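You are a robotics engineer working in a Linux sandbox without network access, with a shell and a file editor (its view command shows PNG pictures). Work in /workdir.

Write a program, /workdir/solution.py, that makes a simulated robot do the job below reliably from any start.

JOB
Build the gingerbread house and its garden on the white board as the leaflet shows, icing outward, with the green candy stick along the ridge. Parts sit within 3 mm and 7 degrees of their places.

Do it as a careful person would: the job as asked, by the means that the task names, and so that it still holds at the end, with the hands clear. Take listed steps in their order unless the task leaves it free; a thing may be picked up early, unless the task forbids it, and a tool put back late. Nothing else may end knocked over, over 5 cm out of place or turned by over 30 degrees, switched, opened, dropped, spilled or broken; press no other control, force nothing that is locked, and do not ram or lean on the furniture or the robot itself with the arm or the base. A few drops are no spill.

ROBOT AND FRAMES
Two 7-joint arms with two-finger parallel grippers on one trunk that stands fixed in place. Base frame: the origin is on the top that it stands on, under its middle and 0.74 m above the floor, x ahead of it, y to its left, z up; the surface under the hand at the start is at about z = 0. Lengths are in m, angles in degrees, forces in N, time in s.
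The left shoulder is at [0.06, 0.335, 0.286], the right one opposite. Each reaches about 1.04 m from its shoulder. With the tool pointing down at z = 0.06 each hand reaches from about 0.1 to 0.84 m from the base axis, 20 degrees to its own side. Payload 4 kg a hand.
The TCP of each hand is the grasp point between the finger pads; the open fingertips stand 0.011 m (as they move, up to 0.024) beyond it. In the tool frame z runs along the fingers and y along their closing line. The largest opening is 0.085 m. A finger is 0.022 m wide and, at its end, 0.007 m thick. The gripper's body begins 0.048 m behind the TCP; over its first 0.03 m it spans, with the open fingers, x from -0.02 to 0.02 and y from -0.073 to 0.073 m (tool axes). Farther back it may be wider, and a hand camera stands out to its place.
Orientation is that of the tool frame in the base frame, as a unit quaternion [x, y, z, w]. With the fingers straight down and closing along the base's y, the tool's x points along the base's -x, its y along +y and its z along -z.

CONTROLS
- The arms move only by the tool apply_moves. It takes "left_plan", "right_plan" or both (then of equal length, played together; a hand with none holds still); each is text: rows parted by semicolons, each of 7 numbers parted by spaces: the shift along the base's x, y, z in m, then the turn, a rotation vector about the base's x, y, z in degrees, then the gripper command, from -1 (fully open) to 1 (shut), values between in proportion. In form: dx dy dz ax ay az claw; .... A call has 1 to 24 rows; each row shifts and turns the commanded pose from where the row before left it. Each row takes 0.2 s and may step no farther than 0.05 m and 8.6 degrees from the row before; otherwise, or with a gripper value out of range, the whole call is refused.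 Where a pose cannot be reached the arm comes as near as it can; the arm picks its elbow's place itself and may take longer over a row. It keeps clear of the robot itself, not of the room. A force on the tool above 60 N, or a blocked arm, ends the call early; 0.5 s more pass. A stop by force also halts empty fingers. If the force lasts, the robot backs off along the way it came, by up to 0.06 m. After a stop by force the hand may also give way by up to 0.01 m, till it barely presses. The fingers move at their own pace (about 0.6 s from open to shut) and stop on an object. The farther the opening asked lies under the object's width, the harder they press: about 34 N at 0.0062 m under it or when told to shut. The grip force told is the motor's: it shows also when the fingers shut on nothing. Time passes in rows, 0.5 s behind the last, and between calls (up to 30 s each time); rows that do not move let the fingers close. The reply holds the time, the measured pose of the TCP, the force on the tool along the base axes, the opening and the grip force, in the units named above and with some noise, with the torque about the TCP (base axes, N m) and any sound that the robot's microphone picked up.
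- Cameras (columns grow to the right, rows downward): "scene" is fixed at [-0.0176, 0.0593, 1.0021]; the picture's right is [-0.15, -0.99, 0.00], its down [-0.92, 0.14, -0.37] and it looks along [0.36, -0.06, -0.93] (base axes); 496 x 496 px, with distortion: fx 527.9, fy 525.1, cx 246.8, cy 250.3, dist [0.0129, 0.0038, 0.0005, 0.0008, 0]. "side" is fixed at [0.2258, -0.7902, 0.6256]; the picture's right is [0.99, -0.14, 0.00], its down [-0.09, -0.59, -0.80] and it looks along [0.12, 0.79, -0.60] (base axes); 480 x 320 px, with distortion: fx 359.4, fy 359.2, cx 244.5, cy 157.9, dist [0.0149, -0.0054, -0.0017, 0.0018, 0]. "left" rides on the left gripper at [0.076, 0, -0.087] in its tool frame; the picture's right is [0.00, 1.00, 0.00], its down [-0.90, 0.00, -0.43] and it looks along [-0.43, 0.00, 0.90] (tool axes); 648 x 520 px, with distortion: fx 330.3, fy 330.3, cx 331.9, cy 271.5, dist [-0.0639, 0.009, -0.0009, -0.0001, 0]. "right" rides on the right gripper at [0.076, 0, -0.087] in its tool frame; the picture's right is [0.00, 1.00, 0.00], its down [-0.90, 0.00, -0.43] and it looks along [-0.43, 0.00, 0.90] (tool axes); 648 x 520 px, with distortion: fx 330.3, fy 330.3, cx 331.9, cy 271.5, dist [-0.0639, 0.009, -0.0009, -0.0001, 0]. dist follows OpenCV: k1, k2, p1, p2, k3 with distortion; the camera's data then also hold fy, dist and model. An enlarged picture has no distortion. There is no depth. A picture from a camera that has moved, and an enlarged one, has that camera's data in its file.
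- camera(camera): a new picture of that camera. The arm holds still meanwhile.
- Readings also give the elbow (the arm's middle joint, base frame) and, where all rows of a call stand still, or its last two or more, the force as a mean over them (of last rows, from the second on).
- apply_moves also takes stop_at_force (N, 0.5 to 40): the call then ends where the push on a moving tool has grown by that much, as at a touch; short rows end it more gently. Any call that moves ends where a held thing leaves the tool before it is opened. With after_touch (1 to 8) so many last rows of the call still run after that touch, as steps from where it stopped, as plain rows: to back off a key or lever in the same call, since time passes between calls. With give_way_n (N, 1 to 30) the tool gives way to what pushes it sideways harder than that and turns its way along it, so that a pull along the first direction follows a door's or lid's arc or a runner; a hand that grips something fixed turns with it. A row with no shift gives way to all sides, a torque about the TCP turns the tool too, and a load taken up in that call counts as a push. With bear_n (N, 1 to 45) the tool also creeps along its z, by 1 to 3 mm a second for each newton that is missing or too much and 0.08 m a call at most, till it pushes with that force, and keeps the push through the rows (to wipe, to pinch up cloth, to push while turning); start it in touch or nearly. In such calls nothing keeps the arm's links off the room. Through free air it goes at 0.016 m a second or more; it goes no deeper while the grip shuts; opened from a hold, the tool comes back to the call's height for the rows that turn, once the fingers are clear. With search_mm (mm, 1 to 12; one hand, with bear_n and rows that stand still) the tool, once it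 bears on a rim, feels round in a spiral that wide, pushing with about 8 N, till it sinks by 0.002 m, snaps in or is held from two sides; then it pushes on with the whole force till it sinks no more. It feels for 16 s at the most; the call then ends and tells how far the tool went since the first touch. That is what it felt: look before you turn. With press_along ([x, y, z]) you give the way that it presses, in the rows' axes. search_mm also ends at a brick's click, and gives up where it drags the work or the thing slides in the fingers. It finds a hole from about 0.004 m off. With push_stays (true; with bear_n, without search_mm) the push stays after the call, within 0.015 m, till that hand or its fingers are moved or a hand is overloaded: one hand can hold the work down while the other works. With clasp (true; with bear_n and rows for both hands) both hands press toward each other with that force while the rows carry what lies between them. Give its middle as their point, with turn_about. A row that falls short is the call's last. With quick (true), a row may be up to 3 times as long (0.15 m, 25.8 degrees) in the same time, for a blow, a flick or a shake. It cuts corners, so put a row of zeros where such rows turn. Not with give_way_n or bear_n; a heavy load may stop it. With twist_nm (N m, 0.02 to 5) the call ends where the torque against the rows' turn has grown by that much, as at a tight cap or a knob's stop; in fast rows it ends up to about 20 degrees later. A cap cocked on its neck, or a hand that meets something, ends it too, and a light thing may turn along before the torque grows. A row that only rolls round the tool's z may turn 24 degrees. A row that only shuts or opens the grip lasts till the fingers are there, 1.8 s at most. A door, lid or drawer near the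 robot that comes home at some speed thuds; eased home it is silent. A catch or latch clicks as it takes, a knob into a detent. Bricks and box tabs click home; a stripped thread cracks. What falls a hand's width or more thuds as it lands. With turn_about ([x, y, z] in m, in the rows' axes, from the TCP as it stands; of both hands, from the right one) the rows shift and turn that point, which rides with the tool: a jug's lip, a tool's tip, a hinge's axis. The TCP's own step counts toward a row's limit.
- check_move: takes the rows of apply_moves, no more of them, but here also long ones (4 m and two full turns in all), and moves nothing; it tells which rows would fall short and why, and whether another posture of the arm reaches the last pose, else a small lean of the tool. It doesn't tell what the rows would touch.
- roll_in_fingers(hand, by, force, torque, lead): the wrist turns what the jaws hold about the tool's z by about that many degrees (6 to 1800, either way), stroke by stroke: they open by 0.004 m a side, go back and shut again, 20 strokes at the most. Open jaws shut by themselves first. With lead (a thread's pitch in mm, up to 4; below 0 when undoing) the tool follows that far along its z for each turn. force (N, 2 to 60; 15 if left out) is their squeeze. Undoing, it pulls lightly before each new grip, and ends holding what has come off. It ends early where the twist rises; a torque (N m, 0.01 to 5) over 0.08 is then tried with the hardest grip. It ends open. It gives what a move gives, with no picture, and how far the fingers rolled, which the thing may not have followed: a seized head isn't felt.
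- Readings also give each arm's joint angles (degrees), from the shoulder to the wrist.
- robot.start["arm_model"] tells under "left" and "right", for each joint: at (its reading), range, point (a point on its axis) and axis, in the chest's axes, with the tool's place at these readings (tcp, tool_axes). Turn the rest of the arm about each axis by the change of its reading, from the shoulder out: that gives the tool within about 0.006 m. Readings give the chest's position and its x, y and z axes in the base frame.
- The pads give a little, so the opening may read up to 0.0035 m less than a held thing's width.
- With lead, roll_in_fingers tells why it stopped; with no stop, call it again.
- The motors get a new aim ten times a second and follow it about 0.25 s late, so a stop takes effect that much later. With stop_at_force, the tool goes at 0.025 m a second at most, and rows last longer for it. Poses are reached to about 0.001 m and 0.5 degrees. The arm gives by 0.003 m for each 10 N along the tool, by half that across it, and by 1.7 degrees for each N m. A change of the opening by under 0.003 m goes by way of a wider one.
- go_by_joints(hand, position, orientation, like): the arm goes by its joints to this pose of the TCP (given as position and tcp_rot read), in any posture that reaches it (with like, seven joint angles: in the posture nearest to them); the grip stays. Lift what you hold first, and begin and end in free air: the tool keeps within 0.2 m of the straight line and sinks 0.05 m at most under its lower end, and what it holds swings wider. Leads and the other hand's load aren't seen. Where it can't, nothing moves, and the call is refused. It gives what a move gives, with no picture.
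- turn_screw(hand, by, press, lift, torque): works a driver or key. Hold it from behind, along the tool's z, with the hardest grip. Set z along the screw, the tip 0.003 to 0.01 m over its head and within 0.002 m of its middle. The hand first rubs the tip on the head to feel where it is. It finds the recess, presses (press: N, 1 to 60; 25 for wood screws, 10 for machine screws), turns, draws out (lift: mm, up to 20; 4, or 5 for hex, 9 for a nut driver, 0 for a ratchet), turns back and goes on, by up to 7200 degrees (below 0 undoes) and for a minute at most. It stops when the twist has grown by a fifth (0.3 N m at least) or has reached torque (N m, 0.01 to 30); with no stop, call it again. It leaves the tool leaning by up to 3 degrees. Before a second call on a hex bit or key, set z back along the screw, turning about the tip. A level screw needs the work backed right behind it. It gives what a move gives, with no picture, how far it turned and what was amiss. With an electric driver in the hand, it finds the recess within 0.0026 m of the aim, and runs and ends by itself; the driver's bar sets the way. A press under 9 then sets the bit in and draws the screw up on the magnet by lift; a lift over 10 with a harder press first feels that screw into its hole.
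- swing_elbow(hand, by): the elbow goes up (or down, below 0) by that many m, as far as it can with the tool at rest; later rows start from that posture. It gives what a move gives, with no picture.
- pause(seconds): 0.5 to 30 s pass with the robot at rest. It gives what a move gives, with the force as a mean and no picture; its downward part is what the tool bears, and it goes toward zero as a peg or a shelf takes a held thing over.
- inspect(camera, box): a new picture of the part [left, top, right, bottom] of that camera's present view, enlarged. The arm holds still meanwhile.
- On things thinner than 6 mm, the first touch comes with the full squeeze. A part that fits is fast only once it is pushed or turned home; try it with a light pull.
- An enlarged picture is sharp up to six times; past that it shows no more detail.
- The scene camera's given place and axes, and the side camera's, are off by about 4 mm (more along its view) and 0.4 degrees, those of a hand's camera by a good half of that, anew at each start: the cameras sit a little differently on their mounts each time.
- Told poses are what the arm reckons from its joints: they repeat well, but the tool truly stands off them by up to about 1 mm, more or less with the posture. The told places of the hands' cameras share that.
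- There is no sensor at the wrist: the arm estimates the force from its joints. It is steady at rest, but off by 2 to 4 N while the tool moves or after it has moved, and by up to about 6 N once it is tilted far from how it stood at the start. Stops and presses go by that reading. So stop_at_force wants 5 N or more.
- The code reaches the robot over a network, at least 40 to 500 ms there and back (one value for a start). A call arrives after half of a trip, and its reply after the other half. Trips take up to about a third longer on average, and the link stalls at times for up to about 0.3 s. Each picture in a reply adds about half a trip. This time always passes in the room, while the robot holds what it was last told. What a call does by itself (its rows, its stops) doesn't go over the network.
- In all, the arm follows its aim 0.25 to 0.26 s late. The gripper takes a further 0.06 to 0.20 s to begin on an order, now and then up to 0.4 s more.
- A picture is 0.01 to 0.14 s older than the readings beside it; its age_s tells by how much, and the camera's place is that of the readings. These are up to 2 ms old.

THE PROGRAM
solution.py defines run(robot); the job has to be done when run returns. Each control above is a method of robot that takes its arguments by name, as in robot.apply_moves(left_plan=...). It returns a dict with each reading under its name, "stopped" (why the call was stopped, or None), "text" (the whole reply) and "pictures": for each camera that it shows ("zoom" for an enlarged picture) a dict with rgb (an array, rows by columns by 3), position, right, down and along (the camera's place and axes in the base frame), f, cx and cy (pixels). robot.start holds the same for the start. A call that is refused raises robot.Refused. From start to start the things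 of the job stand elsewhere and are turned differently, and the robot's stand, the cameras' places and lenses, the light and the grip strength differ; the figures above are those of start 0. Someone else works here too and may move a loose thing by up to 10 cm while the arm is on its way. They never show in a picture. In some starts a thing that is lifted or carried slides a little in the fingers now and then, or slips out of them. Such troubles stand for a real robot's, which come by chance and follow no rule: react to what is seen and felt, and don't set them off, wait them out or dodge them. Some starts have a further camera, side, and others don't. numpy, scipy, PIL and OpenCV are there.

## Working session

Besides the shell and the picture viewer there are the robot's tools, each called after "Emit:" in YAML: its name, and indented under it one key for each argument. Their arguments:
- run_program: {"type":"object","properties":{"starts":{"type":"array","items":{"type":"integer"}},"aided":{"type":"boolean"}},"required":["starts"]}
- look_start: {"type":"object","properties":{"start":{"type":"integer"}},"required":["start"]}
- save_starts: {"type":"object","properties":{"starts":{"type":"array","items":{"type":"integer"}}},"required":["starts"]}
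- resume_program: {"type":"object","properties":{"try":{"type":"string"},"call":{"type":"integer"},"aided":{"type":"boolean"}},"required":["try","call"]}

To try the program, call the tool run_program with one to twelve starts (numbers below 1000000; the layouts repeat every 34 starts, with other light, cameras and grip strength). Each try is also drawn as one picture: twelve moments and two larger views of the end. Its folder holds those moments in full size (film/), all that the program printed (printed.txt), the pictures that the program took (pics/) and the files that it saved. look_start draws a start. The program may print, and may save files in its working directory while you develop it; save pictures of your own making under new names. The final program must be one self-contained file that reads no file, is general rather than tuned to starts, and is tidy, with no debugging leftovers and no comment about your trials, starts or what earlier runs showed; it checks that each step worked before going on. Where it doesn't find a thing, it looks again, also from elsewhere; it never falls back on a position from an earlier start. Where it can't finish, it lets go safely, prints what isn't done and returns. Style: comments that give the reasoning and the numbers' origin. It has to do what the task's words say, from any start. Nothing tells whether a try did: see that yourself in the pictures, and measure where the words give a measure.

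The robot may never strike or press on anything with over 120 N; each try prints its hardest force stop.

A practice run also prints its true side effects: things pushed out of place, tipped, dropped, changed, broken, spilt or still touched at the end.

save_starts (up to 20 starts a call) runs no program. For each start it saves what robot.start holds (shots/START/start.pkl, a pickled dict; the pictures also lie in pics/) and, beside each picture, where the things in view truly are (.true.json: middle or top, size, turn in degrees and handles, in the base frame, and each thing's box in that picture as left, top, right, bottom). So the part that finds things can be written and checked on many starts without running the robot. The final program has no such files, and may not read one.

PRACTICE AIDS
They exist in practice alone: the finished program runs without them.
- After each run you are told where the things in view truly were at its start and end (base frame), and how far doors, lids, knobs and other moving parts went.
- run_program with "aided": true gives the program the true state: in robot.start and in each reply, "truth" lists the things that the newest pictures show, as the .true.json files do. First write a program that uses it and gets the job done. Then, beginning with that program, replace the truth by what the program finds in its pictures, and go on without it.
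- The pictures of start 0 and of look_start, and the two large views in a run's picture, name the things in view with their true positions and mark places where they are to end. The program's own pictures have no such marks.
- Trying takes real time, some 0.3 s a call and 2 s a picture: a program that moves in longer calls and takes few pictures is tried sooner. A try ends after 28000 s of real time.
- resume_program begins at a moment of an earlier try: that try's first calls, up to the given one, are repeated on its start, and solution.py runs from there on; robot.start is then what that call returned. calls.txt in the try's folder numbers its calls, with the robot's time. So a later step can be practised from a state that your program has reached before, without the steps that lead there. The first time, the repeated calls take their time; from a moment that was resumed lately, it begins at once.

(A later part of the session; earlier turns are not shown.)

```bash
cd /workdir; cat src/i_hands.py src/j_survey.py
```

```text
# ---------------------------------------------------------------- moving and looking

FINE = (2.5, 1.2, 0.7, 0.5)  # the rounds of a fit that starts within some 3 mm
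COARSE = (8, 3, 1.5, 0.8, 0.5)  # and of one that starts within 15 mm


class Hands:
    """The robot's controls, with the room's model kept up to date."""

    def __init__(self, robot):
        self.robot, self.room = robot, Room(robot.start)
        self.scene, self.scene_shift = None, np.eye(4)

    def call(self, control, **arguments):
        reply = getattr(self.robot, control)(**arguments)
        for arm in self.room.arms:
            if arm.name + "_position" in reply:
                arm.read(reply)
        for arm in self.room.arms:
            if arm.load and arm.width < arm.held_width - (0.4 if arm.grip < 1.5 else 2.5):
                arm.load.lose()
                arm.load = None
                raise Failed("it slipped out of the fingers")
        return reply

    @staticmethod
    def plan(arm, poses):
        rows = [np.r_[step(a, b) * (0.001, 0.001, 0.001, 1, 1, 1), arm.claw] for a, b in zip(poses, poses[1:])]
        return {arm.name + "_plan": ";".join(" ".join(f"{value:.5f}" for value in row) for row in rows)}

    def play(self, arm, poses, **options):
        """Goes through the poses, a row each; tells why it stopped, if it did."""
        for k in range(0, len(poses) - 1, 24):
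            stopped = self.call("apply_moves", **self.plan(arm, poses[k:k + 25]), **options)["stopped"]
            if stopped:
                return stopped
        return None

    def slide(self, arm, *targets, pace=20.0, **options):
        """Goes in straight lines, pace mm a row. Steps count from the measured pose, so errors don't add up."""
        poses = [arm.T]
        for target in targets:
            start, (distance, angle) = poses[-1], apart(poses[-1], target)
            count = int(max(distance / pace, angle / 5)) + 1
            poses += [moved(start, step(start, target) * (k + 1) / count) for k in range(count)]
        return self.play(arm, poses, **options)

    def fingers(self, arm, opening):
        arm.claw = 1 - 2 * opening / 85
        self.play(arm, [arm.T, arm.T])

    def grip(self, arm, width):
        """Closes on a thing this wide, lightly: gingerbread keeps a dent from about 12 N on.

        The fingers press with 3 to 5 N for each mm that they are sent under the thing's width. Sent under
        5.5 mm they may come with the full squeeze, which only the lollipop's paper stick has to bear.
        """
        asked = max(width - 3, 5.6) if width > 6 else 0
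        self.fingers(arm, asked)
        if arm.grip < 6 and asked > 5.6 and arm.width > asked + 0.3:
            self.fingers(arm, width + 4)
            self.fingers(arm, max(asked - 1.5, 5.6))
        print(" grip", width, round(arm.width, 1), arm.grip)
        return width - 3.5 < arm.width < width + 2 and arm.grip > 2

    def back_off(self, arm):
        """Draws the open fingers straight back, slowly while they are beside the part."""
        self.slide(arm, arm.T @ shift(z=-10), arm.T @ shift(z=-BACK), pace=12)

    def reaches(self, arm, poses):
        """Asks the robot whether it can follow these poses from where it is."""
        chosen = [poses[k] for k in np.unique(np.linspace(0, len(poses) - 1, 25).round().astype(int))]
        try:
            return not self.call("check_move", **self.plan(arm, chosen)).get(f"{arm.name} hand would fall short")
        except self.robot.Refused:
            return False

    def by_joints(self, arm, goal):
        """In pieces of at most 50 degrees, so that the tool stays near the way that was found free."""
        for q in np.linspace(arm.q, goal, int(np.abs(goal - arm.q).max() / 50) + 2)[1:]:
            T = arm.chain.forward(q)[0][0]
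            try:
                reply = self.call("go_by_joints", hand=arm.name, position=(T[:3, 3] / 1000).tolist(),
                                  orientation=Rotation.from_matrix(T[:3, :3]).as_quat().tolist(), like=q.tolist())
            except self.robot.Refused as refusal:
                raise Failed(f"the {arm.name} arm refused its way: {refusal}")
            if reply["stopped"]:
                raise Failed(f"the {arm.name} arm was stopped: {reply['stopped']}")

    def travel(self, arm, goal, opening=None, boxes=None):
        """Takes the arm to a posture on a free way. The other one is parked first, unless it holds something."""
        other = self.room.other(arm)
        if goal is not arm.parked and not other.load:
            self.park(other)
        if opening and opening < arm.width - 2:
            self.fingers(arm, opening)
        way = self.room.route(arm, arm.q, goal, arm.width, arm.load, (boxes or self.room.furniture()) + other.boxes(other.q))

        # Rows are much faster than go_by_joints. Each leg starts and ends slowly, so no corner is cut.
        postures = [arm.q]
        for a, b in zip(way, way[1:]):
            tools = arm.chain.forward(np.linspace(a, b, 21))[0]
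            distance, angle = 20 * np.max([apart(*pair) for pair in zip(tools, tools[1:])], 0)
            count = int(1.3 * max(distance / 48, angle / 8.2)) + 2
            part = np.arange(1, count + 1) / count
            postures += list(a + (part - 0.28 * np.sin(2 * np.pi * part) / (2 * np.pi))[:, None] * (b - a))
        poses = list(arm.chain.forward(np.array(postures))[0])
        if self.reaches(arm, poses):
            stopped = self.play(arm, poses)
            if stopped:
                raise Failed(f"the {arm.name} arm was stopped: {stopped}")
        else:
            for q in way[1:]:
                self.by_joints(arm, q)
        if not near(arm.T, poses[-1], 8, 3):
            raise Failed(f"the {arm.name} arm fell short")
        if opening and opening > arm.width + 1:
            self.fingers(arm, opening)

    def park(self, arm, boxes=None):
        if not near(arm.T, arm.chain.forward(arm.parked)[0][0], 20, 10):
            self.travel(arm, arm.parked, boxes=boxes)

    def look(self, source, box=None):
        """A picture from an arm's camera or from a named one; enlarged, if a box is given."""
        name = source if isinstance(source, str) else source.name
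        reply = self.call("camera", camera=name) if box is None else self.call("inspect", camera=name, box=box)
        view = View(reply["pictures"][name if box is None else "zoom"], source)
        if view.arm:
            source.follow(view.T)
            view.T, view.tool, view.width = view.T @ source.mount_error, source.T, source.width
        elif name == "scene":
            view.T = self.scene_shift @ view.T
            self.scene = self.scene if box else view
        return view

    def closer(self, view, centre, radius):
        """An enlarged picture of a ball of this radius, by the camera that took the plain view."""
        seen = apply(inv(view.T), centre)
        half = np.minimum(view.f * radius / seen[2] * view.size / view.size[1], view.size / 2)
        middle = np.clip(view.pixels(seen), half, view.size - half)
        return self.look(view.source, [int(value) for value in np.r_[middle - half, middle + half]])

    def visit(self, arms, points, distance, tilts=(0, 15, 30), **wishes):
        """A picture of the points from the camera of one of these arms."""
        options = [(cost, arm, q) for arm in arms
                   for cost, q in self.room.viewpoints(arm, points, distance, tilts, **wishes)[:3]]
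        for _, arm, q in sorted(options, key=lambda option: option[0]):
            loads = [a.load for a in self.room.arms]
            try:
                self.travel(arm, q)
                return self.look(arm)
            except Failed as trouble:
                if loads != [a.load for a in self.room.arms]:
                    raise
                print(trouble)
        raise Failed("no arm finds a place to look from")

    def fit(self, views, loose, widths, shaky=(), sigma=()):
        """Fits things to the views and leaves them where they fit best.

        loose lists a thing, a frame on its base, and how far it may shift along and turn about that
        frame's axes (sigmas). The shaky views share an error of their pose, of about sigma; that is fitted
        too, by the finger pads in them.
        """
        things, known = [thing for thing, _, _ in loose], self.room.known()
        tracked = things + [t for t in known if t.base in things and t not in things]
        rest = [t for t in known if t not in tracked]
        before = [thing.local for thing in things]
        grippers = [[(shape(v.width), v.tool) for shape in (finger_pads, finger_bodies)] if v.arm else [] for v in views]
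        for view, bodies in zip(views, grippers):
            bodies += [(gripper_shape(arm.width), arm.T) for arm in self.room.arms if arm.load and arm is not view.arm]

        def scene(x, k):
            for i, (thing, frame, _) in enumerate(loose):
                thing.local = frame @ small(x[6 * i:6 * i + 6]) @ inv(frame) @ before[i]
            seen = inv(views[k].T @ small(x[-6:]) if views[k] in shaky else views[k].T)
            bodies = [(t.shape, t.T) for t in tracked] + grippers[k] + [(t.shape, t.T) for t in rest]
            return [(shape, seen @ T) for shape, T in bodies] + [(self.room.backdrop, seen)]

        sigmas = np.maximum(np.concatenate([s for _, _, s in loose] + [sigma]), 1e-3)
        fit = Fit(views, scene, len(tracked) + bool(shaky), sigmas, widths)
        scene(fit.x, 0)
        fit.of = {thing: fit.support(k) for k, thing in enumerate(tracked)}
        for view in shaky:
            view.T = view.T @ small(fit.x[-6:])
        return fit

    def refit(self, views, loose, least, widths=FINE, **options):
        """Fits one thing and tells how well the pictures support it. Under least, it is left as it was."""
        thing, before = loose[0], loose[0].local
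        share, length = self.fit(views, [loose], widths, **options).of[thing]
        support = share * min(length / 25, 1)  # a few stray millimetres of edge prove nothing
        print("  refit", thing.kind, round(share, 2), round(length), step(before, thing.local).round(1))
        if support < least:
            thing.local = before
        return support
# ---------------------------------------------------------------- finding the things

def standing(thing, spread):
    """A thing on the table, for fit: it may be off by spread mm. The arm errs by 0.5 mm and 0.1 degrees."""
    return thing, thing.local, (spread, spread, 0.6, 0.1, 0.1, spread / 4)


def adrift(part, distance, angle):
    """A part that may be off in any direction."""
    return part, part.local @ shift(*part.shape.middle), (distance,) * 3 + (angle,) * 3


def slotted(part):
    """A part in a slot or hole: 0.5 mm of play lets it shift and lean a little."""
    if part.kind in LYING:
        along = 0.2 if abs(part.T[2, 2]) > 0.7 else 2.0  # nothing holds the stick lengthwise on the ridge
        return part, part.local, (0.4, 0.4, along, 2.0, 2.0, 8.0 * (part.kind == "cane"))
    return part, part.local, (0.4, 0.4, 0.5 if part.kind == "roof" else 0.1, 1.0, 0.1, 0.5)


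def gripped(part, distance, angle):
    """A part between the pads: it can slide along them and turn about their closing line. Held by its
    narrow or round sides, it can also rock."""
    closing, rocking = np.abs(part.local[1, :3]), 3.0 if part.base.held_width > 20 else 0.15
    return (part, pose(part.local[:3, :3], (0, 0, 15)),
            np.r_[0.15 + distance * (1 - closing), rocking + angle * closing])


def outline_points(thing):
    """A dozen points on a thing, to tell how much of it is in sight."""
    corners = thing.shape.corners
    return apply(thing.T, corners[np.linspace(0, len(corners) - 1, 12).astype(int)])


OBLIQUE = (-45, -30, -15, 45, 60, 75)  # tilts of the hand that give a view from 30 to 60 degrees off the vertical


class Survey(Hands):

    def search(self, view):
        pole = [(vec(-15 - 0.14 * z, 0, z), 70 if z < 120 else 25) for z in range(40, 700, 15)]
        return Search(view, pole + [s for arm in self.room.arms if arm is not view.arm for s in arm.spheres()])

    def spot(self, search, thing, allowed=None):
        """Puts the thing where it fits the picture best, and tells how well."""
        leaflet, found = thing.kind == "leaflet", [(0.0, thing.T)]
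        for score, place in search.best(probes_for(thing, self.room.on(thing)), 30 if leaflet else 20, 5, allowed):
            thing.put(flat(*place, REST_HEIGHT[thing.kind]))
            fit = self.fit([search.view], [standing(thing, 20)], (5, 5, 3, 2, 1))
            found.append((score + (0.5 if leaflet else 2) * fit.support()[0], thing.T))
        merit, T = max(found, key=lambda item: item[0])
        thing.put(T)
        return merit

    def survey(self):
        room = self.room
        rise = {arm: max(380 - arm.T[2, 3], 0) for arm in room.arms}
        plans = [self.plan(arm, [shift(z=z) @ arm.T for z in np.linspace(0, rise[arm], 6)]) for arm in room.arms]
        self.call("apply_moves", **plans[0], **plans[1])
        # Nothing is known of the table yet, except that the leaflet is the highest thing on it.
        unknown = room.furniture() + [span((-200, -900, 0), (1100, 900, 270))]
        for arm in room.arms:
            self.park(arm, unknown)

        view = self.look("scene")
        search, away = self.search(view), flat(5000, 0, 0)

        def faces_camera(places):
            yaw = np.radians(places[:, 2])
            normals = np.c_[0.866 * np.sin(yaw), -0.866 * np.cos(yaw), np.full(len(yaw), 0.5)]
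            return (unit(view.T[:3, 3] - places * (1, 1, 0)) * normals).sum(1) > 0.45

        for kind in ("board", "large rack", "small rack", "leaflet"):
            room.things[kind] = thing = Thing(kind, away)
            room.parts += [Thing(part, T, thing, rack_seat(kind, part, T)) for part, T in RACK_PLACES.get(kind, [])]
        for thing in room.things.values():
            merit = self.spot(search, thing, faces_camera if thing.kind == "leaflet" else None)
            search.cover([thing] + room.on(thing))
            print("found", thing.kind, round(merit, 2), thing.T[:2, 3].round(), round(yaw_of(thing.T)))

        # A rack looks much the same from both ends; an enlarged picture tells them apart.
        board, racks = room.things["board"], [room.things["large rack"], room.things["small rack"]]
        for rack in racks:
            close, tries = self.closer(view, rack.T[:3, 3], 190), []
            for T in spun(rack.T, 2):
                rack.put(T)
                tries.append((self.fit([close], [standing(rack, 10)], (5, 2.5, 1.2, 0.7)).support()[0], rack.T))
            rack.put(max(tries, key=lambda item: item[0])[1])
            print(rack.kind, [round(m, 2) for m, _ in tries])

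        # Each hand looks at the board and at the nearer rack, which also tells how its camera sits.
        if sum(np.linalg.norm(a.chain.shoulder - r.T[:3, 3]) - np.linalg.norm(a.chain.shoulder - o.T[:3, 3])
               for a, r, o in zip(room.arms, racks, racks[::-1])) > 0:
            racks.reverse()
        pairs = sorted(zip(room.arms, racks), key=lambda pair: pair[1].kind == "large rack")
        for arm, rack in pairs:
            seen_at = board.T
            views = [self.visit([arm], thing.T[None, :3, 3], 300, without=room.parts) for thing in (board, rack)]
            # A hand's camera sits about 2 mm and 0.25 degrees off its told place.
            fit = self.fit(views, [standing(board, 10), standing(rack, 10)], (5, 5, 3) + FINE, views, (2, 2, 2, 0.3, 0.3, 0.3))
            arm.mount_error = small(fit.x[-6:])
            print("calibrated", arm.name, fit.x[-6:].round(2), np.round([fit.of[board][0], fit.of[rack][0]], 2))
            if arm is pairs[0][0]:
                # The scene camera's error is much the same for all that it saw.
                self.scene_shift = shift(*(board.T - seen_at)[:2, 3])
                for thing in room.things.values():
                    if thing not in (board, rack):
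                        thing.put(self.scene_shift @ thing.T)
        lollipop = Thing("lollipop", away)
        lollipop.lose()
        room.parts.append(lollipop)
        self.park(arm)
        self.find_lollipop(lollipop, self.look("scene"))

    def look_over(self):
        """Clears the scene camera's view, and finds again whatever of the board, racks and leaflet was moved."""
        for arm in sorted(self.room.arms, key=lambda arm: arm.T[2, 3]):
            if arm.T[2, 3] < 220 and self.reaches(arm, [arm.T, shift(z=70) @ arm.T]):
                self.slide(arm, shift(z=70) @ arm.T)
            self.park(arm)
        search, strays = self.search(self.look("scene")), []
        for thing in self.room.things.values():
            old = thing.T

            def nearby(places):
                return ((np.linalg.norm(places[:, :2] - old[:2, 3], axis=1) < 140)
                        & (np.cos(np.radians(places[:, 2] - yaw_of(old))) > 0.3))

            staying = self.fit([search.view], [standing(thing, 4)], COARSE[1:-1]).support()[0]
            self.spot(search, thing, nearby)
            support = self.fit([search.view], [standing(thing, 1)], COARSE[2:-1]).support()[0]
            print("over", thing.kind, round(staying, 2), round(support, 2), np.round(apart(old, thing.T)))
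            if support > staying - 0.03 and not near(old, thing.T, *((25, 8) if thing.kind == "leaflet" else (9, 3))):
                strays.append(thing)
            else:
                thing.put(old)
        for thing in strays:
            if thing.kind != "leaflet":
                view = self.visit(self.room.arms, thing.T[None, :3, 3], 300, without=self.room.parts)
                self.refit([view], standing(thing, 8), 0.6, COARSE)

    def locate(self, base, view):
        """Measures the board or a rack anew in a hand's view; the arms' errors differ by 3 mm between postures."""
        if self.refit([view], standing(base, 3), 0.7, COARSE) < 0.7:
            raise Failed(f"the {base.kind} isn't where it was")

    def align(self, view, base):
        """Corrects the view's pose by the board or rack in it, so that it can be used together with others."""
        before = base.local
        self.refit([view], (base, before, (2.5, 2.5, 2, 0.3, 0.3, 0.6)), 0.6, COARSE)
        correction, base.local = before @ inv(base.local), before
        view.T, view.tool = correction @ view.T, correction @ view.tool
        return view

    def find_lollipop(self, part, view):
        """Finds the yellow head, on the table or on a rack, and then the white stick that leaves it."""
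        search = self.search(view)
        for pixel, area in search.blobs("yellow")[:3]:
            base = next((t for t in self.room.things.values() if t.kind != "leaflet" and
                         (np.abs(apply(inv(t.T), view.on_level(pixel, t.T[2, 3] + 13))[:2]) < t.shape.corners.max(0)[:2]).all()), None)
            head = view.on_level(pixel, 13 + (base.T[2, 3] if base else 0))
            if not 0.1 < area / (np.pi * (13 * view.f / apply(inv(view.T), head)[2]) ** 2) < 1.6:
                continue
            if view.f / apply(inv(view.T), head)[2] < 1:
                return self.find_lollipop(part, self.closer(view, head, 110))
            poses = [shift(*head) @ turn(z=yaw) @ turn(y=-tilt) @ shift(z=-67)
                     for tilt in (81, 180) for yaw in range(0, 360, 3)]
            stick = grid([0], [0], range(2, 50, 3))
            along = np.array([apply(T, stick) for T in poses])
            sideways = unit(np.cross(along[:, -1] - along[:, 0], along[:, 0] - view.T[:3, 3]))[:, None]
            light = [np.log(view.colours(view.project(along + d * sideways))[..., 2] + 8) for d in (0, -6, 6)]
            ridge = (light[0] - np.maximum(light[1], light[2])).clip(-0.1, 0.3).mean(1)
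            part.put(poses[ridge.argmax()])
            fit = self.fit([view], [(part, shift(*head), (3, 3, 1, 2, 2, 3))], (3, 1.5, 0.8, 0.5))
            print("lollipop", head.round(), ridge.max().round(2), part.T[:3, 2].round(2), fit.x.round(1), np.round(fit.of[part], 2))
            if fit.of[part][0] > 0.5:
                part.lost = False
                return True
        return False

    def find(self, part):
        view = self.scene
        if part.kind == "lollipop":
            if self.find_lollipop(part, view):
                return
            for x, y in ((150, 400), (150, -400), (400, 300), (400, -300), (400, 0)):
                if self.find_lollipop(part, self.visit(self.room.arms, vec((x, y, 0)), 400)):
                    return
        self.fit([self.closer(view, part.T[:3, 3] * (1, 1, 0), 250)], [standing(self.room.things["board"], 0.01)], (1,))
        raise Failed("it can't be found")
```

```bash
cd /workdir; cat src/a_math.py src/b_shapes.py src/d_vision.py
```

```text
import itertools

import cv2
import numpy as np
from scipy.ndimage import gaussian_filter1d
from scipy.sparse.csgraph import dijkstra
from scipy.spatial.transform import Rotation

HANDS = ("left", "right")


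class Failed(Exception):
    """A step did not work; the text says why."""


# ---------------------------------------------------------------- poses (4 x 4, mm and degrees)

def vec(*values):
    return np.array(values, float)


def unit(v):
    return v / np.maximum(np.linalg.norm(v, axis=-1, keepdims=True), 1e-12)


def pose(rotation, position):
    T = np.eye(4)
    T[:3, :3], T[:3, 3] = rotation, position
    return T


def shift(x=0.0, y=0.0, z=0.0):
    return pose(np.eye(3), (x, y, z))


def turn(x=0.0, y=0.0, z=0.0):
    """The turn by this rotation vector."""
    return pose(cv2.Rodrigues(np.radians(vec(x, y, z)))[0], (0, 0, 0))


def flat(x, y, yaw, z=0.0):
    return shift(x, y, z) @ turn(z=yaw)


def small(six):
    return shift(*six[:3]) @ turn(*six[3:])


def inv(T):
    return pose(T[:3, :3].T, -T[:3, :3].T @ T[:3, 3])


def apply(T, points):
    return points @ T[:3, :3].T + T[:3, 3]


def step(a, b):
    """Shift and rotation vector from pose a to pose b, in the axes that both are given in."""
    return np.r_[b[:3, 3] - a[:3, 3], Rotation.from_matrix(b[:3, :3] @ a[:3, :3].T).as_rotvec(degrees=True)]


def moved(T, six):
    """The pose T after such a step."""
    return pose(turn(*six[3:])[:3, :3] @ T[:3, :3], T[:3, 3] + six[:3])


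def apart(a, b):
    """Distance and angle between two poses."""
    d = step(a, b)
    return np.linalg.norm(d[:3]), np.linalg.norm(d[3:])


def near(a, b, distance, angle):
    return bool(np.all(np.less(apart(a, b), (distance, angle))))


def yaw_of(T):
    return np.degrees(np.arctan2(T[1, 0], T[0, 0]))


def turns_about(axis, angles):
    """One rotation matrix for each angle (radians) about the same unit axis."""
    K = np.cross(np.eye(3), axis)
    return np.eye(3) + np.sin(angles)[:, None, None] * K + (1 - np.cos(angles))[:, None, None] * (K @ K)


DOWN = turn(y=180)  # fingers straight down, closing along y, the camera on the side of -x
# ---------------------------------------------------------------- the kit
# All sizes were measured in close pictures of the parts. A plate's frame has x along it, z up from the
# line that it rests on, and its iced face looking along -y.

COLOURS = {"table": [(88, 112, 86)], "board": [(195, 190, 180)], "wood": [(170, 128, 72)], "ginger": [(130, 76, 38)],
           "white": [(195, 195, 190)], "yellow": [(205, 160, 25)], "paper": [(190, 178, 155)],
           "dark": [(40, 40, 40)], "pad": [(100, 98, 98)],
           "red candy": [(175, 135, 130), (135, 40, 35), (195, 180, 170)], "green candy": [(195, 195, 190), (45, 110, 55)],
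           "room": [(60, 50, 45), (190, 190, 190), (70, 80, 120)]}
MATERIALS = list(COLOURS)
PLATE = 3.3  # half of a plate's thickness


class Shape:
    """Flat faces for drawing, with their edges for fitting, and boxes for keeping clear of it."""

    def __init__(self):
        self.faces, self.boxes, self.marks = [], [], []

    def prism(self, loops, half, material, T=np.eye(4)):
        """An outline in x and z (anticlockwise; holes after it, clockwise), this thick along y."""
        near, far = ([apply(T, np.insert(np.array(loop, float), 1, y, 1)) for loop in loops] for y in (-half, half))
        self.faces += [(near, material), ([loop[::-1] for loop in far], material)]
        for a, b in zip(near, far):
            self.faces += [([np.array([a[k], a[k - 1], b[k - 1], b[k]])], material) for k in range(len(a))]
        return self

    def block(self, low, high, material, T=np.eye(4)):
        loop = [(low[0], low[2]), (high[0], low[2]), (high[0], high[2]), (low[0], high[2])]
        return self.prism([loop], (high[1] - low[1]) / 2, material, T @ shift(y=(high[1] + low[1]) / 2))

    def tube(self, path, radii, material, T=np.eye(4), sides=14):
        """A round body along a path in x and z."""
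        path = np.insert(np.array(path, float), 1, 0, 1)
        across = np.cross(vec(0, 1, 0), unit(np.gradient(path, axis=0)))
        angles = np.linspace(0, 2 * np.pi, sides, endpoint=False)[:, None]
        rings = [apply(T, p + r * (np.cos(angles) * u + np.sin(angles) * vec(0, 1, 0)))
                 for p, u, r in zip(path, across, np.broadcast_to(radii, len(path)))]
        self.faces += [([rings[0][::-1]], material), ([rings[-1]], material)]
        for a, b in zip(rings, rings[1:]):
            self.faces += [([np.array([a[k - 1], a[k], b[k], b[k - 1]])], material) for k in range(sides)]
        return self

    def box(self, low, high, T=np.eye(4)):
        self.boxes.append((T @ shift(*np.add(low, high) / 2), np.subtract(high, low) / 2))
        return self

    def slabs(self, *spans):
        """Boxes of a plate's thickness, each given as half width, bottom and top."""
        for half, bottom, top in spans:
            self.box((-half, -PLATE, bottom), (half, PLATE, top))
        return self

    def finish(self):
        self.normals = np.array([unit(np.cross(f[0], np.roll(f[0], -1, 0)).sum(0)) for f, _ in self.faces])
        self.offsets = np.array([n @ f[0][0] for n, (f, _) in zip(self.normals, self.faces)])
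        self.materials = np.array([MATERIALS.index(m) for _, m in self.faces])
        found = {}
        for i, (loops, _) in enumerate(self.faces):
            for loop in loops:
                for a, b in zip(loop, np.roll(loop, -1, 0)):
                    found.setdefault(frozenset((tuple(a.round(3)), tuple(b.round(3)))), []).append((a, b, i))
        pairs = [e for e in found.values() if len(e) == 2]
        self.edges = np.array([e[0][:2] for e in pairs])
        self.edge_faces = np.array([(e[0][2], e[1][2]) for e in pairs])
        self.sharp = (self.normals[self.edge_faces[:, 0]] * self.normals[self.edge_faces[:, 1]]).sum(1) < 0.6
        self.corners = np.unique(self.edges.reshape(-1, 3), axis=0)
        self.middle = (self.corners.min(0) + self.corners.max(0)) / 2
        self.radius = np.linalg.norm(self.corners - self.middle, axis=1).max()
        return self


def mirrored(half):
    """The whole outline from its right half, given from the bottom up."""
    left = [(-x, z) for x, z in half[::-1] if x > 0]
    return list(half) + left


def arc(x, z, radius, start, end, count):
    angles = np.radians(np.linspace(start, end, count))
    return list(zip(x + radius * np.cos(angles), z + radius * np.sin(angles)))


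def rounded(x, z, radius, middle=0.0):
    """A rectangle of these half sizes with round corners."""
    return mirrored(arc(x - radius, middle - z + radius, radius, -90, 0, 4)
                    + arc(x - radius, middle + z - radius, radius, 0, 90, 4))


def tab(half):
    return [(half - 1.5, -10), (half, -8), (half, 0)]


APEX = 105.5  # the gables' peak over the board; their slopes fall at 45 degrees
SLOPE = shift(z=APEX) @ turn(y=45)  # x down the right-hand slope, z out of it


def gable(doorway):
    lug = apply(SLOPE, vec((61, 0, 0), (61, 0, 7.5), (59.5, 0, 10), (48.5, 0, 10), (47, 0, 7.5), (47, 0, 0)))
    half = [(35, 0), (36.2, 2.5), (36.2, 29.5), (43.8, 29.5), (43.8, 2.5), (45, 0), (56, 0), (56, APEX - 56)]
    half = doorway + half + [(x, z) for x, _, z in lug] + [(0, APEX)]
    shape = Shape().prism([mirrored(half)], PLATE, "ginger").slabs((56, 0, APEX - 56))
    shape.box((0, -PLATE, -66), (66, PLATE, 0), SLOPE)
    for side in (np.eye(4), turn(z=180)):
        shape.box((60, -PLATE, -30), (79, PLATE, 0), side @ SLOPE).box((47, -PLATE, 0), (61, PLATE, 10), side @ SLOPE)
    return shape.finish()


def kit():
    boughs = [(31, 0), (31, 4), (19, 24.2), (24.7, 24.2), (14, 45), (18.7, 45)]
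    wall = tab(25) + [(60, 0), (60, 59), (50, 59), (48.8, 56.5), (48.8, 29.5), (41.2, 29.5), (41.2, 56.5), (40, 59)]
    fence = tab(18) + [(28, 0), (28, 26), (21, 34), (14, 26), (7, 34), (0, 26)]
    tabbed = tab(15) + boughs + [(9.6, 62), (5, 62), (3.8, 59.5), (3.8, 31)]
    pointed = [(3.8, 31), (3.8, 2.5), (5, 0)] + boughs + [(0, 80)]
    lug_holes = [[(x - 4.2, 29), (x - 4.2, 44.4), (x + 4.2, 44.4), (x + 4.2, 29)] for x in (-45, 45)]
    hook = [(11 - x, z) for x, z in arc(0, 65.5, 11, 0, 185, 9)] + [(21.7, 62), (21.5, 60)]
    ball = np.radians(np.linspace(11, 172, 11))
    return {
        "wall": Shape().prism([mirrored(wall)], PLATE, "ginger").slabs((60, 0, 59), (25, -10, 0)).finish(),
        "door gable": gable(arc(0, 28, 13, 84, 0, 6) + [(13, 0)]),
        "window gable": gable([]),
        "roof": Shape().prism([rounded(68, 45, 3, 45)] + lug_holes, PLATE, "ginger").slabs((68, 0, 90)).finish(),
        "door": Shape().prism([mirrored(tab(11) + [(16, 0)] + arc(0, 30, 16, 0, 82, 6))], PLATE, "ginger")
                       .slabs((16, 0, 38), (11, -10, 46)).finish(),
        "fence": Shape().prism([mirrored(fence)], PLATE, "ginger").slabs((28, 0, 34), (18, -10, 0)).finish(),
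        "tabbed tree": Shape().prism([mirrored(tabbed)], PLATE, "ginger")
                              .slabs((15, -10, 0), (31, 0, 14), (25, 14, 34), (19, 34, 53), (14, 53, 62)).finish(),
        "pointed tree": Shape().prism([mirrored(pointed)], PLATE, "ginger")
                               .slabs((31, 0, 14), (25, 14, 34), (19, 34, 53), (14, 53, 66), (7, 66, 80)).finish(),
        # The round parts stand on their origin. A cane's hook points along x.
        "cane": Shape().tube([(0, 0), (0, 63.5)] + hook, [4, 4] + [4.2] * 10 + [3.2], "red candy")
                       .box((-4, -4, 0), (4, 4, 70)).box((-4, -4, 59), (26.2, 4, 81)).finish(),
        "stick": Shape().tube([(0, 0), (0, 130)], 5.5, "green candy").box((-5.5, -5.5, 0), (5.5, 5.5, 130)).finish(),
        "lollipop": Shape().tube([(0, 0), (0, 54.3)], 2.5, "white")
                           .tube([(0, z) for z in 67 - 13 * np.cos(ball)], 13 * np.sin(ball), "yellow")
                           .box((-2.5, -2.5, 0), (2.5, 2.5, 55)).box((-12, -12, 55), (12, 12, 79)).finish(),
    }


# The openings in the board and the racks. Slots: middle, yaw and half length. Holes: middle and radius.
SLOTS = {"board": [(-65, 25, 90, 25.6), (15, 25, 90, 25.6), (86, 35, 0, 15.6), (-25, -30, 0, 11.6),
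                   (-79, -82, 0, 18.6), (29, -82, 0, 18.6)],
         "large rack": [(0, 46 * k - 115, 0, half) for k, half in enumerate((25.6, 25.6, 56.6, 56.6, 68.6, 68.6))],
         "small rack": [(-30, 46 * k - 115, 0, half) for k, half in enumerate((11.6, 18.6, 18.6, 15.6, 31.6))]}
HOLES = {"board": [(-55, -58, 4.4), (5, -58, 4.4), (95, -60, 3)], "large rack": [],
         "small rack": [(45, -110, 3), (45, -50, 4.4), (45, 10, 4.4), (45, 70, 6)]}
REST_HEIGHT = {"board": 20, "large rack": 22, "small rack": 22, "leaflet": 0}


def slab(kind, half_x, half_y, radius, material):
    """The board or a rack; its origin is the middle of its top."""
    height = REST_HEIGHT[kind]
    shape = Shape().prism([rounded(half_x, half_y, radius)], height / 2, material, shift(z=-height / 2) @ turn(x=-90))
    # The openings look dark from the foot of their 1.2 mm chamfer on.
    shape.marks = [apply(flat(x, y, yaw, -1.2), vec((-1, -1, 0), (1, -1, 0), (1, 1, 0), (-1, 1, 0)) * (half, 3.8, 0))
                   for x, y, yaw, half in SLOTS[kind]]
    shape.marks += [np.insert(np.array(arc(x, y, r, 0, 330, 12)), 2, -1.2, 1) for x, y, r in HOLES[kind]]
    return shape.box((-half_x, -half_y, -height), (half_x, half_y, 0)).finish()


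SHAPES = kit()
SHAPES["board"] = slab("board", 130, 100, 5, "board")
SHAPES["large rack"] = slab("large rack", 80, 135, 4, "wood")
SHAPES["small rack"] = slab("small rack", 75, 135, 4, "wood")
# The leaflet is A3 and leans back by 30 degrees on a stand; its origin is the middle of its lower edge.
SHAPES["leaflet"] = (Shape().block((-210, 0, 0), (210, 4, 297), "paper", turn(x=-30))
                     .box((-210, 0, 0), (210, 6, 297), turn(x=-30)).box((-210, 140, 0), (210, 200, 240))
                     .box((-210, 70, 0), (210, 140, 120)).finish())

# Where the kit's parts stand in the racks: in a row 46 mm apart, on their shoulders or 11 mm deep.
RACK_PLACES = {
    "large rack": [("wall", shift(0, -115)), ("wall", shift(0, -69)),
                   ("door gable", shift(0, -23, -11)), ("window gable", shift(0, 23, -11)),
                   ("roof", shift(0, 69, -11)), ("roof", shift(0, 115, -11))],
    "small rack": [("door", shift(-30, -115)), ("fence", shift(-30, -69)), ("fence", shift(-30, -23)),
                   ("tabbed tree", shift(-30, 23)), ("pointed tree", shift(-30, 69, -11)),
                   ("cane", flat(45, -50, 90, -18) @ turn(y=2.5)), ("cane", flat(45, 10, 90, -18) @ turn(y=2.5)),
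                   ("stick", shift(45, 70, -18))],
}


def finger_tip(width):
    """How far the fingertips stand beyond the TCP: each finger swings on a link 57.1 mm long."""
    return np.sqrt(57.1 ** 2 - (width / 2 - 5) ** 2) - 32.5


def finger_links(width):
    """The inner and the outer link of the finger on the +y side: a frame with z along it, length and half width."""
    inner, tip = width / 2, finger_tip(width)
    elbow = (np.interp(width, (0, 25, 85), (55, 58, 61)), np.interp(width, (0, 25, 85), (-60, -66, -85)))
    for a, b, half in (((inner + 8.2, tip - 43), (13.2, -75), 19), ((inner + 25, tip - 49), elbow, 7.5)):
        y, z = np.subtract(b, a)
        yield shift(0, *a) @ turn(x=np.degrees(np.arctan2(-y, z))), np.hypot(y, z), half


def finger_pads(width):
    shape, tip = Shape(), finger_tip(width)
    outline = mirrored([(11, tip - 37.5)] + arc(6, tip - 5, 5, 0, 90, 4))
    for side in (1, -1):
        shape.prism([outline], 0.5, "dark", shift(y=side * (width / 2 + 0.5)))
        shape.prism([outline], 2.8, "pad", shift(y=side * (width / 2 + 3.81)))
    return shape.finish()


def finger_bodies(width):
    """What else of the gripper its own camera sees; drawn a little large, since it only hides things."""
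    shape, inner, tip = Shape(), width / 2, finger_tip(width)
    for side in (np.eye(4), turn(z=180)):
        shape.block((-8, inner + 6.5, tip - 45), (8, inner + 14, tip - 6), "dark", side)
        shape.block((-8, inner + 6.5, tip - 56), (8, inner + 31, tip - 38), "dark", side)
        for frame, length, half in finger_links(width):
            shape.block((-half, -7, -6), (half, 7, length + 6), "dark", side @ frame)
    return shape.block((-14, -25, -70), (14, 25, -45), "dark").finish()
# ---------------------------------------------------------------- pictures, and fitting shapes to them

class View:
    """A picture without distortion, and the pose of the camera that took it."""

    def __init__(self, picture, source):
        """source is a fixed camera's name, or an arm; then tool and width tell how its gripper stood."""
        self.source, self.arm = source, None if isinstance(source, str) else source
        self.tool = self.width = None
        self.f, self.centre = picture["f"], vec(picture["cx"], picture["cy"])
        rgb = np.ascontiguousarray(picture["rgb"])
        if picture.get("dist") is not None:
            ideal = np.array([(self.f, 0, picture["cx"]), (0, self.f, picture["cy"]), (0, 0, 1)])
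            real = ideal.copy()
            real[1, 1] = picture.get("fy", self.f)
            rgb = cv2.undistort(rgb, real, np.array(picture["dist"], float), None, ideal)
        self.rgb = rgb.astype(np.float32)
        self.size = vec(*rgb.shape[1::-1])
        axes = np.array([picture["right"], picture["down"], picture["along"]]).T
        self.T = pose(Rotation.from_matrix(axes).as_matrix(), 1000 * np.array(picture["position"]))

    def pixels(self, seen):
        """Pixels of points that are given in the camera's frame."""
        return self.centre + self.f * seen[..., :2] / np.maximum(seen[..., 2:], 1e-3)

    def project(self, points):
        return self.pixels(apply(inv(self.T), points))

    def inside(self, pixels, margin=0):
        return ((pixels >= margin) & (pixels <= self.size - 1 - margin)).all(-1)

    def rays(self, pixels):
        pixels = np.asarray(pixels, float)
        return np.concatenate([(pixels - self.centre) / self.f, np.ones_like(pixels[..., :1])], -1) @ self.T[:3, :3].T

    def on_level(self, pixels, z):
        rays = self.rays(pixels)
        return self.T[:3, 3] + rays * (z - self.T[2, 3]) / np.minimum(rays[..., 2:], -1e-3)

    def colours(self, pixels):
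        maps = np.asarray(pixels, np.float32)
        return cv2.remap(self.rgb, maps[..., 0], maps[..., 1], cv2.INTER_LINEAR, borderMode=cv2.BORDER_REPLICATE)


def clipped(loop, near=15.0):
    """The part of a loop that lies before the camera."""
    if loop[:, 2].min() >= near:
        return loop
    kept = []
    for a, b in zip(loop, np.roll(loop, -1, 0)):
        if a[2] >= near:
            kept.append(a)
        if (a[2] >= near) != (b[2] >= near):
            kept.append(a + (b - a) * (near - a[2]) / (b[2] - a[2]))
    return np.array(kept).reshape(-1, 3)


def render(view, bodies):
    """For each pixel: one over the depth, the number of the body (-1: the table) and its material.

    bodies are pairs of a shape and its pose in the camera's frame.
    """
    width, height = view.size.astype(int)
    nearness = np.zeros((height, width), np.float32)
    which, material = np.full((height, width), -1, np.int16), np.zeros((height, width), np.int8)
    us = ((np.arange(width) - view.centre[0]) / view.f).astype(np.float32)
    vs = ((np.arange(height) - view.centre[1]) / view.f).astype(np.float32)
    for number, (shape, T) in enumerate(bodies):
        normals = shape.normals @ T[:3, :3].T
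        offsets = shape.offsets + normals @ T[:3, 3]
        for i in np.flatnonzero(offsets < -1e-3):
            loops = [np.clip(view.pixels(c), -2e4, 2e4) for c in (clipped(apply(T, p)) for p in shape.faces[i][0])
                     if len(c)]
            if not loops:
                continue
            x0, y0 = np.maximum(np.floor(loops[0].min(0)), 0).astype(int)
            x1, y1 = np.minimum(np.ceil(loops[0].max(0)) + 1, view.size).astype(int)
            if x1 <= x0 or y1 <= y0:
                continue
            mask = np.zeros((y1 - y0, x1 - x0), np.uint8)
            cv2.fillPoly(mask, [np.round((p - (x0, y0)) * 16).astype(np.int32) for p in loops], 1, shift=4)
            a, b, c = normals[i] / offsets[i]
            depths = np.maximum(apply(T, shape.faces[i][0][0])[:, 2], 15)
            near = np.clip(a * us[x0:x1] + b * vs[y0:y1, None] + c, 1 / depths.max(), 1 / depths.min())
            area = np.s_[y0:y1, x0:x1]
            front = (mask > 0) & (near > nearness[area])
            nearness[area][front], which[area][front], material[area][front] = near[front], number, shape.materials[i]
    return nearness, which, material


# Differences of log colour don't depend on exposure or colour cast. Brightness counts least, since
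# shadows change it as much as materials do.
FEATURES = vec((1, -1, 0), (0, 0.6, -0.6), (0.12, 0.17, 0.06))
SIGNATURES = np.log(np.array([(3 * colours)[:3] for colours in COLOURS.values()]) + 8.0) @ FEATURES.T


class Edges:
    """Points on the visible edges of some bodies, and the colour steps found near each in a picture."""

    def __init__(self, view, bodies, tracked, reach):
        self.view = view
        nearness, which, material = render(view, bodies)
        parts = [(np.full(len(p[0]), k), *p) for k in tracked for p in [self.outline(view, *bodies[k])]]
        body, points, ways, marks = (np.concatenate(column) for column in zip(*parts))
        poses = np.array([T for _, T in bodies])[body]
        seen = np.einsum("nij,nj->ni", poses[:, :3, :3], points) + poses[:, :3, 3]
        pixels = view.pixels(seen)
        along = unit(view.pixels(seen + 0.1 * np.einsum("nij,nj->ni", poses[:, :3, :3], ways)) - pixels)
        normals = np.c_[-along[:, 1], along[:, 0]]
        keep = view.inside(pixels, 5) & (seen[:, 2] > 20)
        body, points, marks, seen, pixels, normals = (a[keep] for a in (body, points, marks, seen, pixels, normals))

        # What the drawing shows on the two sides tells whether an edge is visible, and how it should look.
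        sides = [tuple(np.round(pixels + s * normals).astype(int).T[::-1]) for s in (-2.5, 2.5)]
        slack = 3 + 8 * seen[:, 2] / view.f
        hidden = [(nearness[s] > 1 / np.maximum(seen[:, 2] - np.where(which[s] == body, 3 * slack, slack), 1))
                  for s in sides]
        own = [which[s] == body for s in sides]
        ground = view.on_level(pixels, 0)
        beyond = (np.abs(ground - (300, 0, 0)) > (430, 700, 1)).any(1)  # past the table's edges, any colour may show
        before, after = (np.where(beyond & (which[s] < 0), MATERIALS.index("room"), material[s]) for s in sides)
        keep = ~hidden[0] & ~hidden[1] & np.where(marks, own[0] & own[1], own[0] | own[1])
        self.body, self.points, self.normals = body[keep], points[keep], normals[keep]
        self.pixels, self.scale = pixels[keep], seen[keep, 2] / view.f
        # An opening is darker than what surrounds it, in the same hue.
        contrast = (SIGNATURES[after][:, None] - SIGNATURES[before][:, :, None]).reshape(-1, 9, 3)
        self.contrast = np.where(marks[:, None, None], (0, 0, 0.25), contrast)[keep]
        self.distinct = (np.linalg.norm(self.contrast, axis=2).max(1) > 0.05) & (marks | (before != after))[keep]
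        self.search(reach)

    @staticmethod
    def outline(view, shape, T):
        """Points every 5 pixels on creases, silhouettes and marks, with the edges' directions."""
        eye = inv(T)[:3, 3]
        facing = (shape.normals @ eye > shape.offsets)[shape.edge_faces]
        edges = shape.edges[(facing[:, 0] != facing[:, 1]) | (facing[:, 0] & shape.sharp)]
        count = len(edges)
        edges = np.concatenate([edges] + [np.stack([m, np.roll(m, -1, 0)], 1) for m in shape.marks])
        ends = np.clip(view.pixels(apply(T, edges)), -2000, 2600)
        lengths = np.linalg.norm(ends[:, 1] - ends[:, 0], axis=1)
        counts = np.where(lengths > 1.5, np.ceil(lengths / 5), 0).astype(int)
        edge = np.repeat(np.arange(len(edges)), counts)
        part = (np.arange(len(edge)) - np.repeat(np.cumsum(counts) - counts, counts) + 0.5) / counts[edge]
        ways = edges[edge, 1] - edges[edge, 0]
        return edges[edge, 0] + part[:, None] * ways, unit(ways), edge >= count

    def search(self, reach):
        """The peaks of the expected colour step along each normal: their offsets (pixels) and merits."""
        self.offsets = self.merits = np.zeros((len(self.pixels), 1))
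        if not len(self.pixels):
            return
        span = int(np.clip(reach / np.median(self.scale), 3, 70)) + 4
        steps = np.arange(-span, span + 1.0)
        line = self.pixels[:, None] + steps[:, None] * self.normals[:, None]
        along = np.c_[self.normals[:, 1], -self.normals[:, 0]][:, None]
        profile = sum(self.view.colours(line + s * along) for s in (-1.2, 0, 1.2)) / 3
        slope = gaussian_filter1d(profile, 1.0, 1, order=1) / (gaussian_filter1d(profile, 3.0, 1) + 8) @ FEATURES.T
        answer = np.where(self.distinct[:, None], (slope @ unit(self.contrast).transpose(0, 2, 1)).max(2),
                          np.abs(slope[..., 2]))
        a, b, c = answer[:, :-2], answer[:, 1:-1], answer[:, 2:]
        peak = (b > a) & (b >= c) & (b > 0.006)
        self.offsets = steps[1:-1] + np.where(peak, 0.5 * (c - a) / np.maximum(2 * b - a - c, 1e-9), 0)
        self.merits = np.where(peak, b ** 2 / (b ** 2 + 0.02 ** 2) * np.sqrt(np.abs(b) / b.max(1, keepdims=True)
                                                                             .clip(1e-6)), 0)

    def shifts(self, bodies):
        """How far (pixels) each point lies along its normal when the bodies have these poses."""
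        poses = np.array([T for _, T in bodies])[self.body]
        seen = np.einsum("nij,nj->ni", poses[:, :3, :3], self.points) + poses[:, :3, 3]
        return ((self.view.pixels(seen) - self.pixels) * self.normals).sum(1)

    def match(self, shifts, width):
        """The likeliest peak for each point: its distance (mm) and its weight (0 to 1)."""
        misses = (self.offsets - shifts[:, None]) * self.scale[:, None]
        weights = self.merits * np.exp(-0.5 * (misses / np.hypot(width, 0.8 * self.scale)[:, None]) ** 2)
        best = np.arange(len(shifts)), weights.argmax(1)
        return misses[best], weights[best]

    def votes(self, shifts, width):
        """Much the same weights, summed up for many sets of shifts (mm) at once."""
        places = np.arange(-60, 61) * width / 2
        misses = self.offsets * self.scale[:, None]
        table = np.zeros((len(misses), len(places)))
        point, peak = np.nonzero(self.merits)
        np.maximum.at(table, point, self.merits[point, peak, None]
                      * np.exp(-0.5 * ((misses[point, peak, None] - places) / width) ** 2))
        table *= (self.scale * np.where(self.distinct, 1, 0.3))[:, None]
        return table[np.arange(len(table)), np.clip(np.round(2 * shifts / width).astype(int) + 60, 0, 120)].sum(1)


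class Fit:
    """Finds the numbers x for which drawn edges lie on the edges in the pictures.

    scene(x, k) gives the bodies in the frame of view k's camera; the first `tracked` of them are fitted,
    the others only hide things or lie behind them. sigma is how far each number is expected to be from 0.
    Each of the widths (mm) is one round, from coarse to fine. A round wider than 5 mm begins with a random
    search, so that it isn't caught by a wrong edge on the way.
    """

    def __init__(self, views, scene, tracked, sigma, widths):
        sigma = np.array(sigma, float)
        self.x = np.zeros(len(sigma))
        for width in widths:
            self.edges = [Edges(v, scene(self.x, k), range(tracked), 2.5 * width) for k, v in enumerate(views)]

            def shifts(x):
                return [e.shifts(scene(x, k)) for k, e in enumerate(self.edges)]

            def in_mm(values):
                return np.concatenate([v * e.scale for v, e in zip(values, self.edges)])

            here = in_mm(shifts(self.x))
            J = np.array([(in_mm(shifts(self.x + 0.05 * d)) - here) / 0.05 for d in np.eye(len(sigma))]).T
            if width > 5:
                self.x, width = self.x + self.scatter(J, sigma), 2
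            # Neighbouring points err together: 10 mm of edge count as one measurement of 0.25 mm.
            trust = np.concatenate([np.where(e.distinct, 1, 0.5) * 5 * e.scale / 10 / (0.25 ** 2 + (0.3 * e.scale) ** 2)
                                    for e in self.edges])
            for narrow in np.linspace(1, 0.5, 6):
                matches = [e.match(s, width * narrow) for e, s in zip(self.edges, shifts(self.x))]
                misses, weights = (np.concatenate(column) for column in zip(*matches))
                W = J.T * (weights * trust)
                self.information = W @ J + np.diag(sigma ** -2.0)
                self.x = self.x + np.linalg.solve(self.information, W @ misses - self.x / sigma ** 2)
        self.matches = [e.match(s, 0.5) for e, s in zip(self.edges, shifts(self.x))]

    def scatter(self, J, sigma):
        """The step with the most votes; each round of tries is drawn round the best ones of the round before."""
        random, best = np.random.default_rng(0), np.zeros((1, len(sigma)))
        ends = np.cumsum([len(e.scale) for e in self.edges])[:-1]
        for spread, width in ((1.2, 2.0), (0.4, 1.5), (0.15, 1.0), (0.07, 1.0)):
            noise = random.normal(size=(1500, len(sigma))) * random.random((1500, 1)) ** 0.3
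            tries = np.vstack([best, best[random.integers(len(best), size=1500)] + spread * sigma * noise])
            votes = sum(e.votes(s, width) for e, s in zip(self.edges, np.split(tries @ J.T, ends, 1)))
            best = tries[np.argsort(-votes * np.exp(-0.01 * ((tries / sigma) ** 2).sum(1)))[:25]]
        return best[0]

    def support(self, body=None):
        """The share of a body's distinct edges that the pictures confirm, and their length (mm)."""
        found = length = 0.0
        for edges, (_, weights) in zip(self.edges, self.matches):
            lengths = 5 * edges.scale * edges.distinct * (body is None or edges.body == body)
            found, length = found + lengths @ (weights > 0.12), length + lengths.sum()
        return found / max(length, 1e-6), length
```

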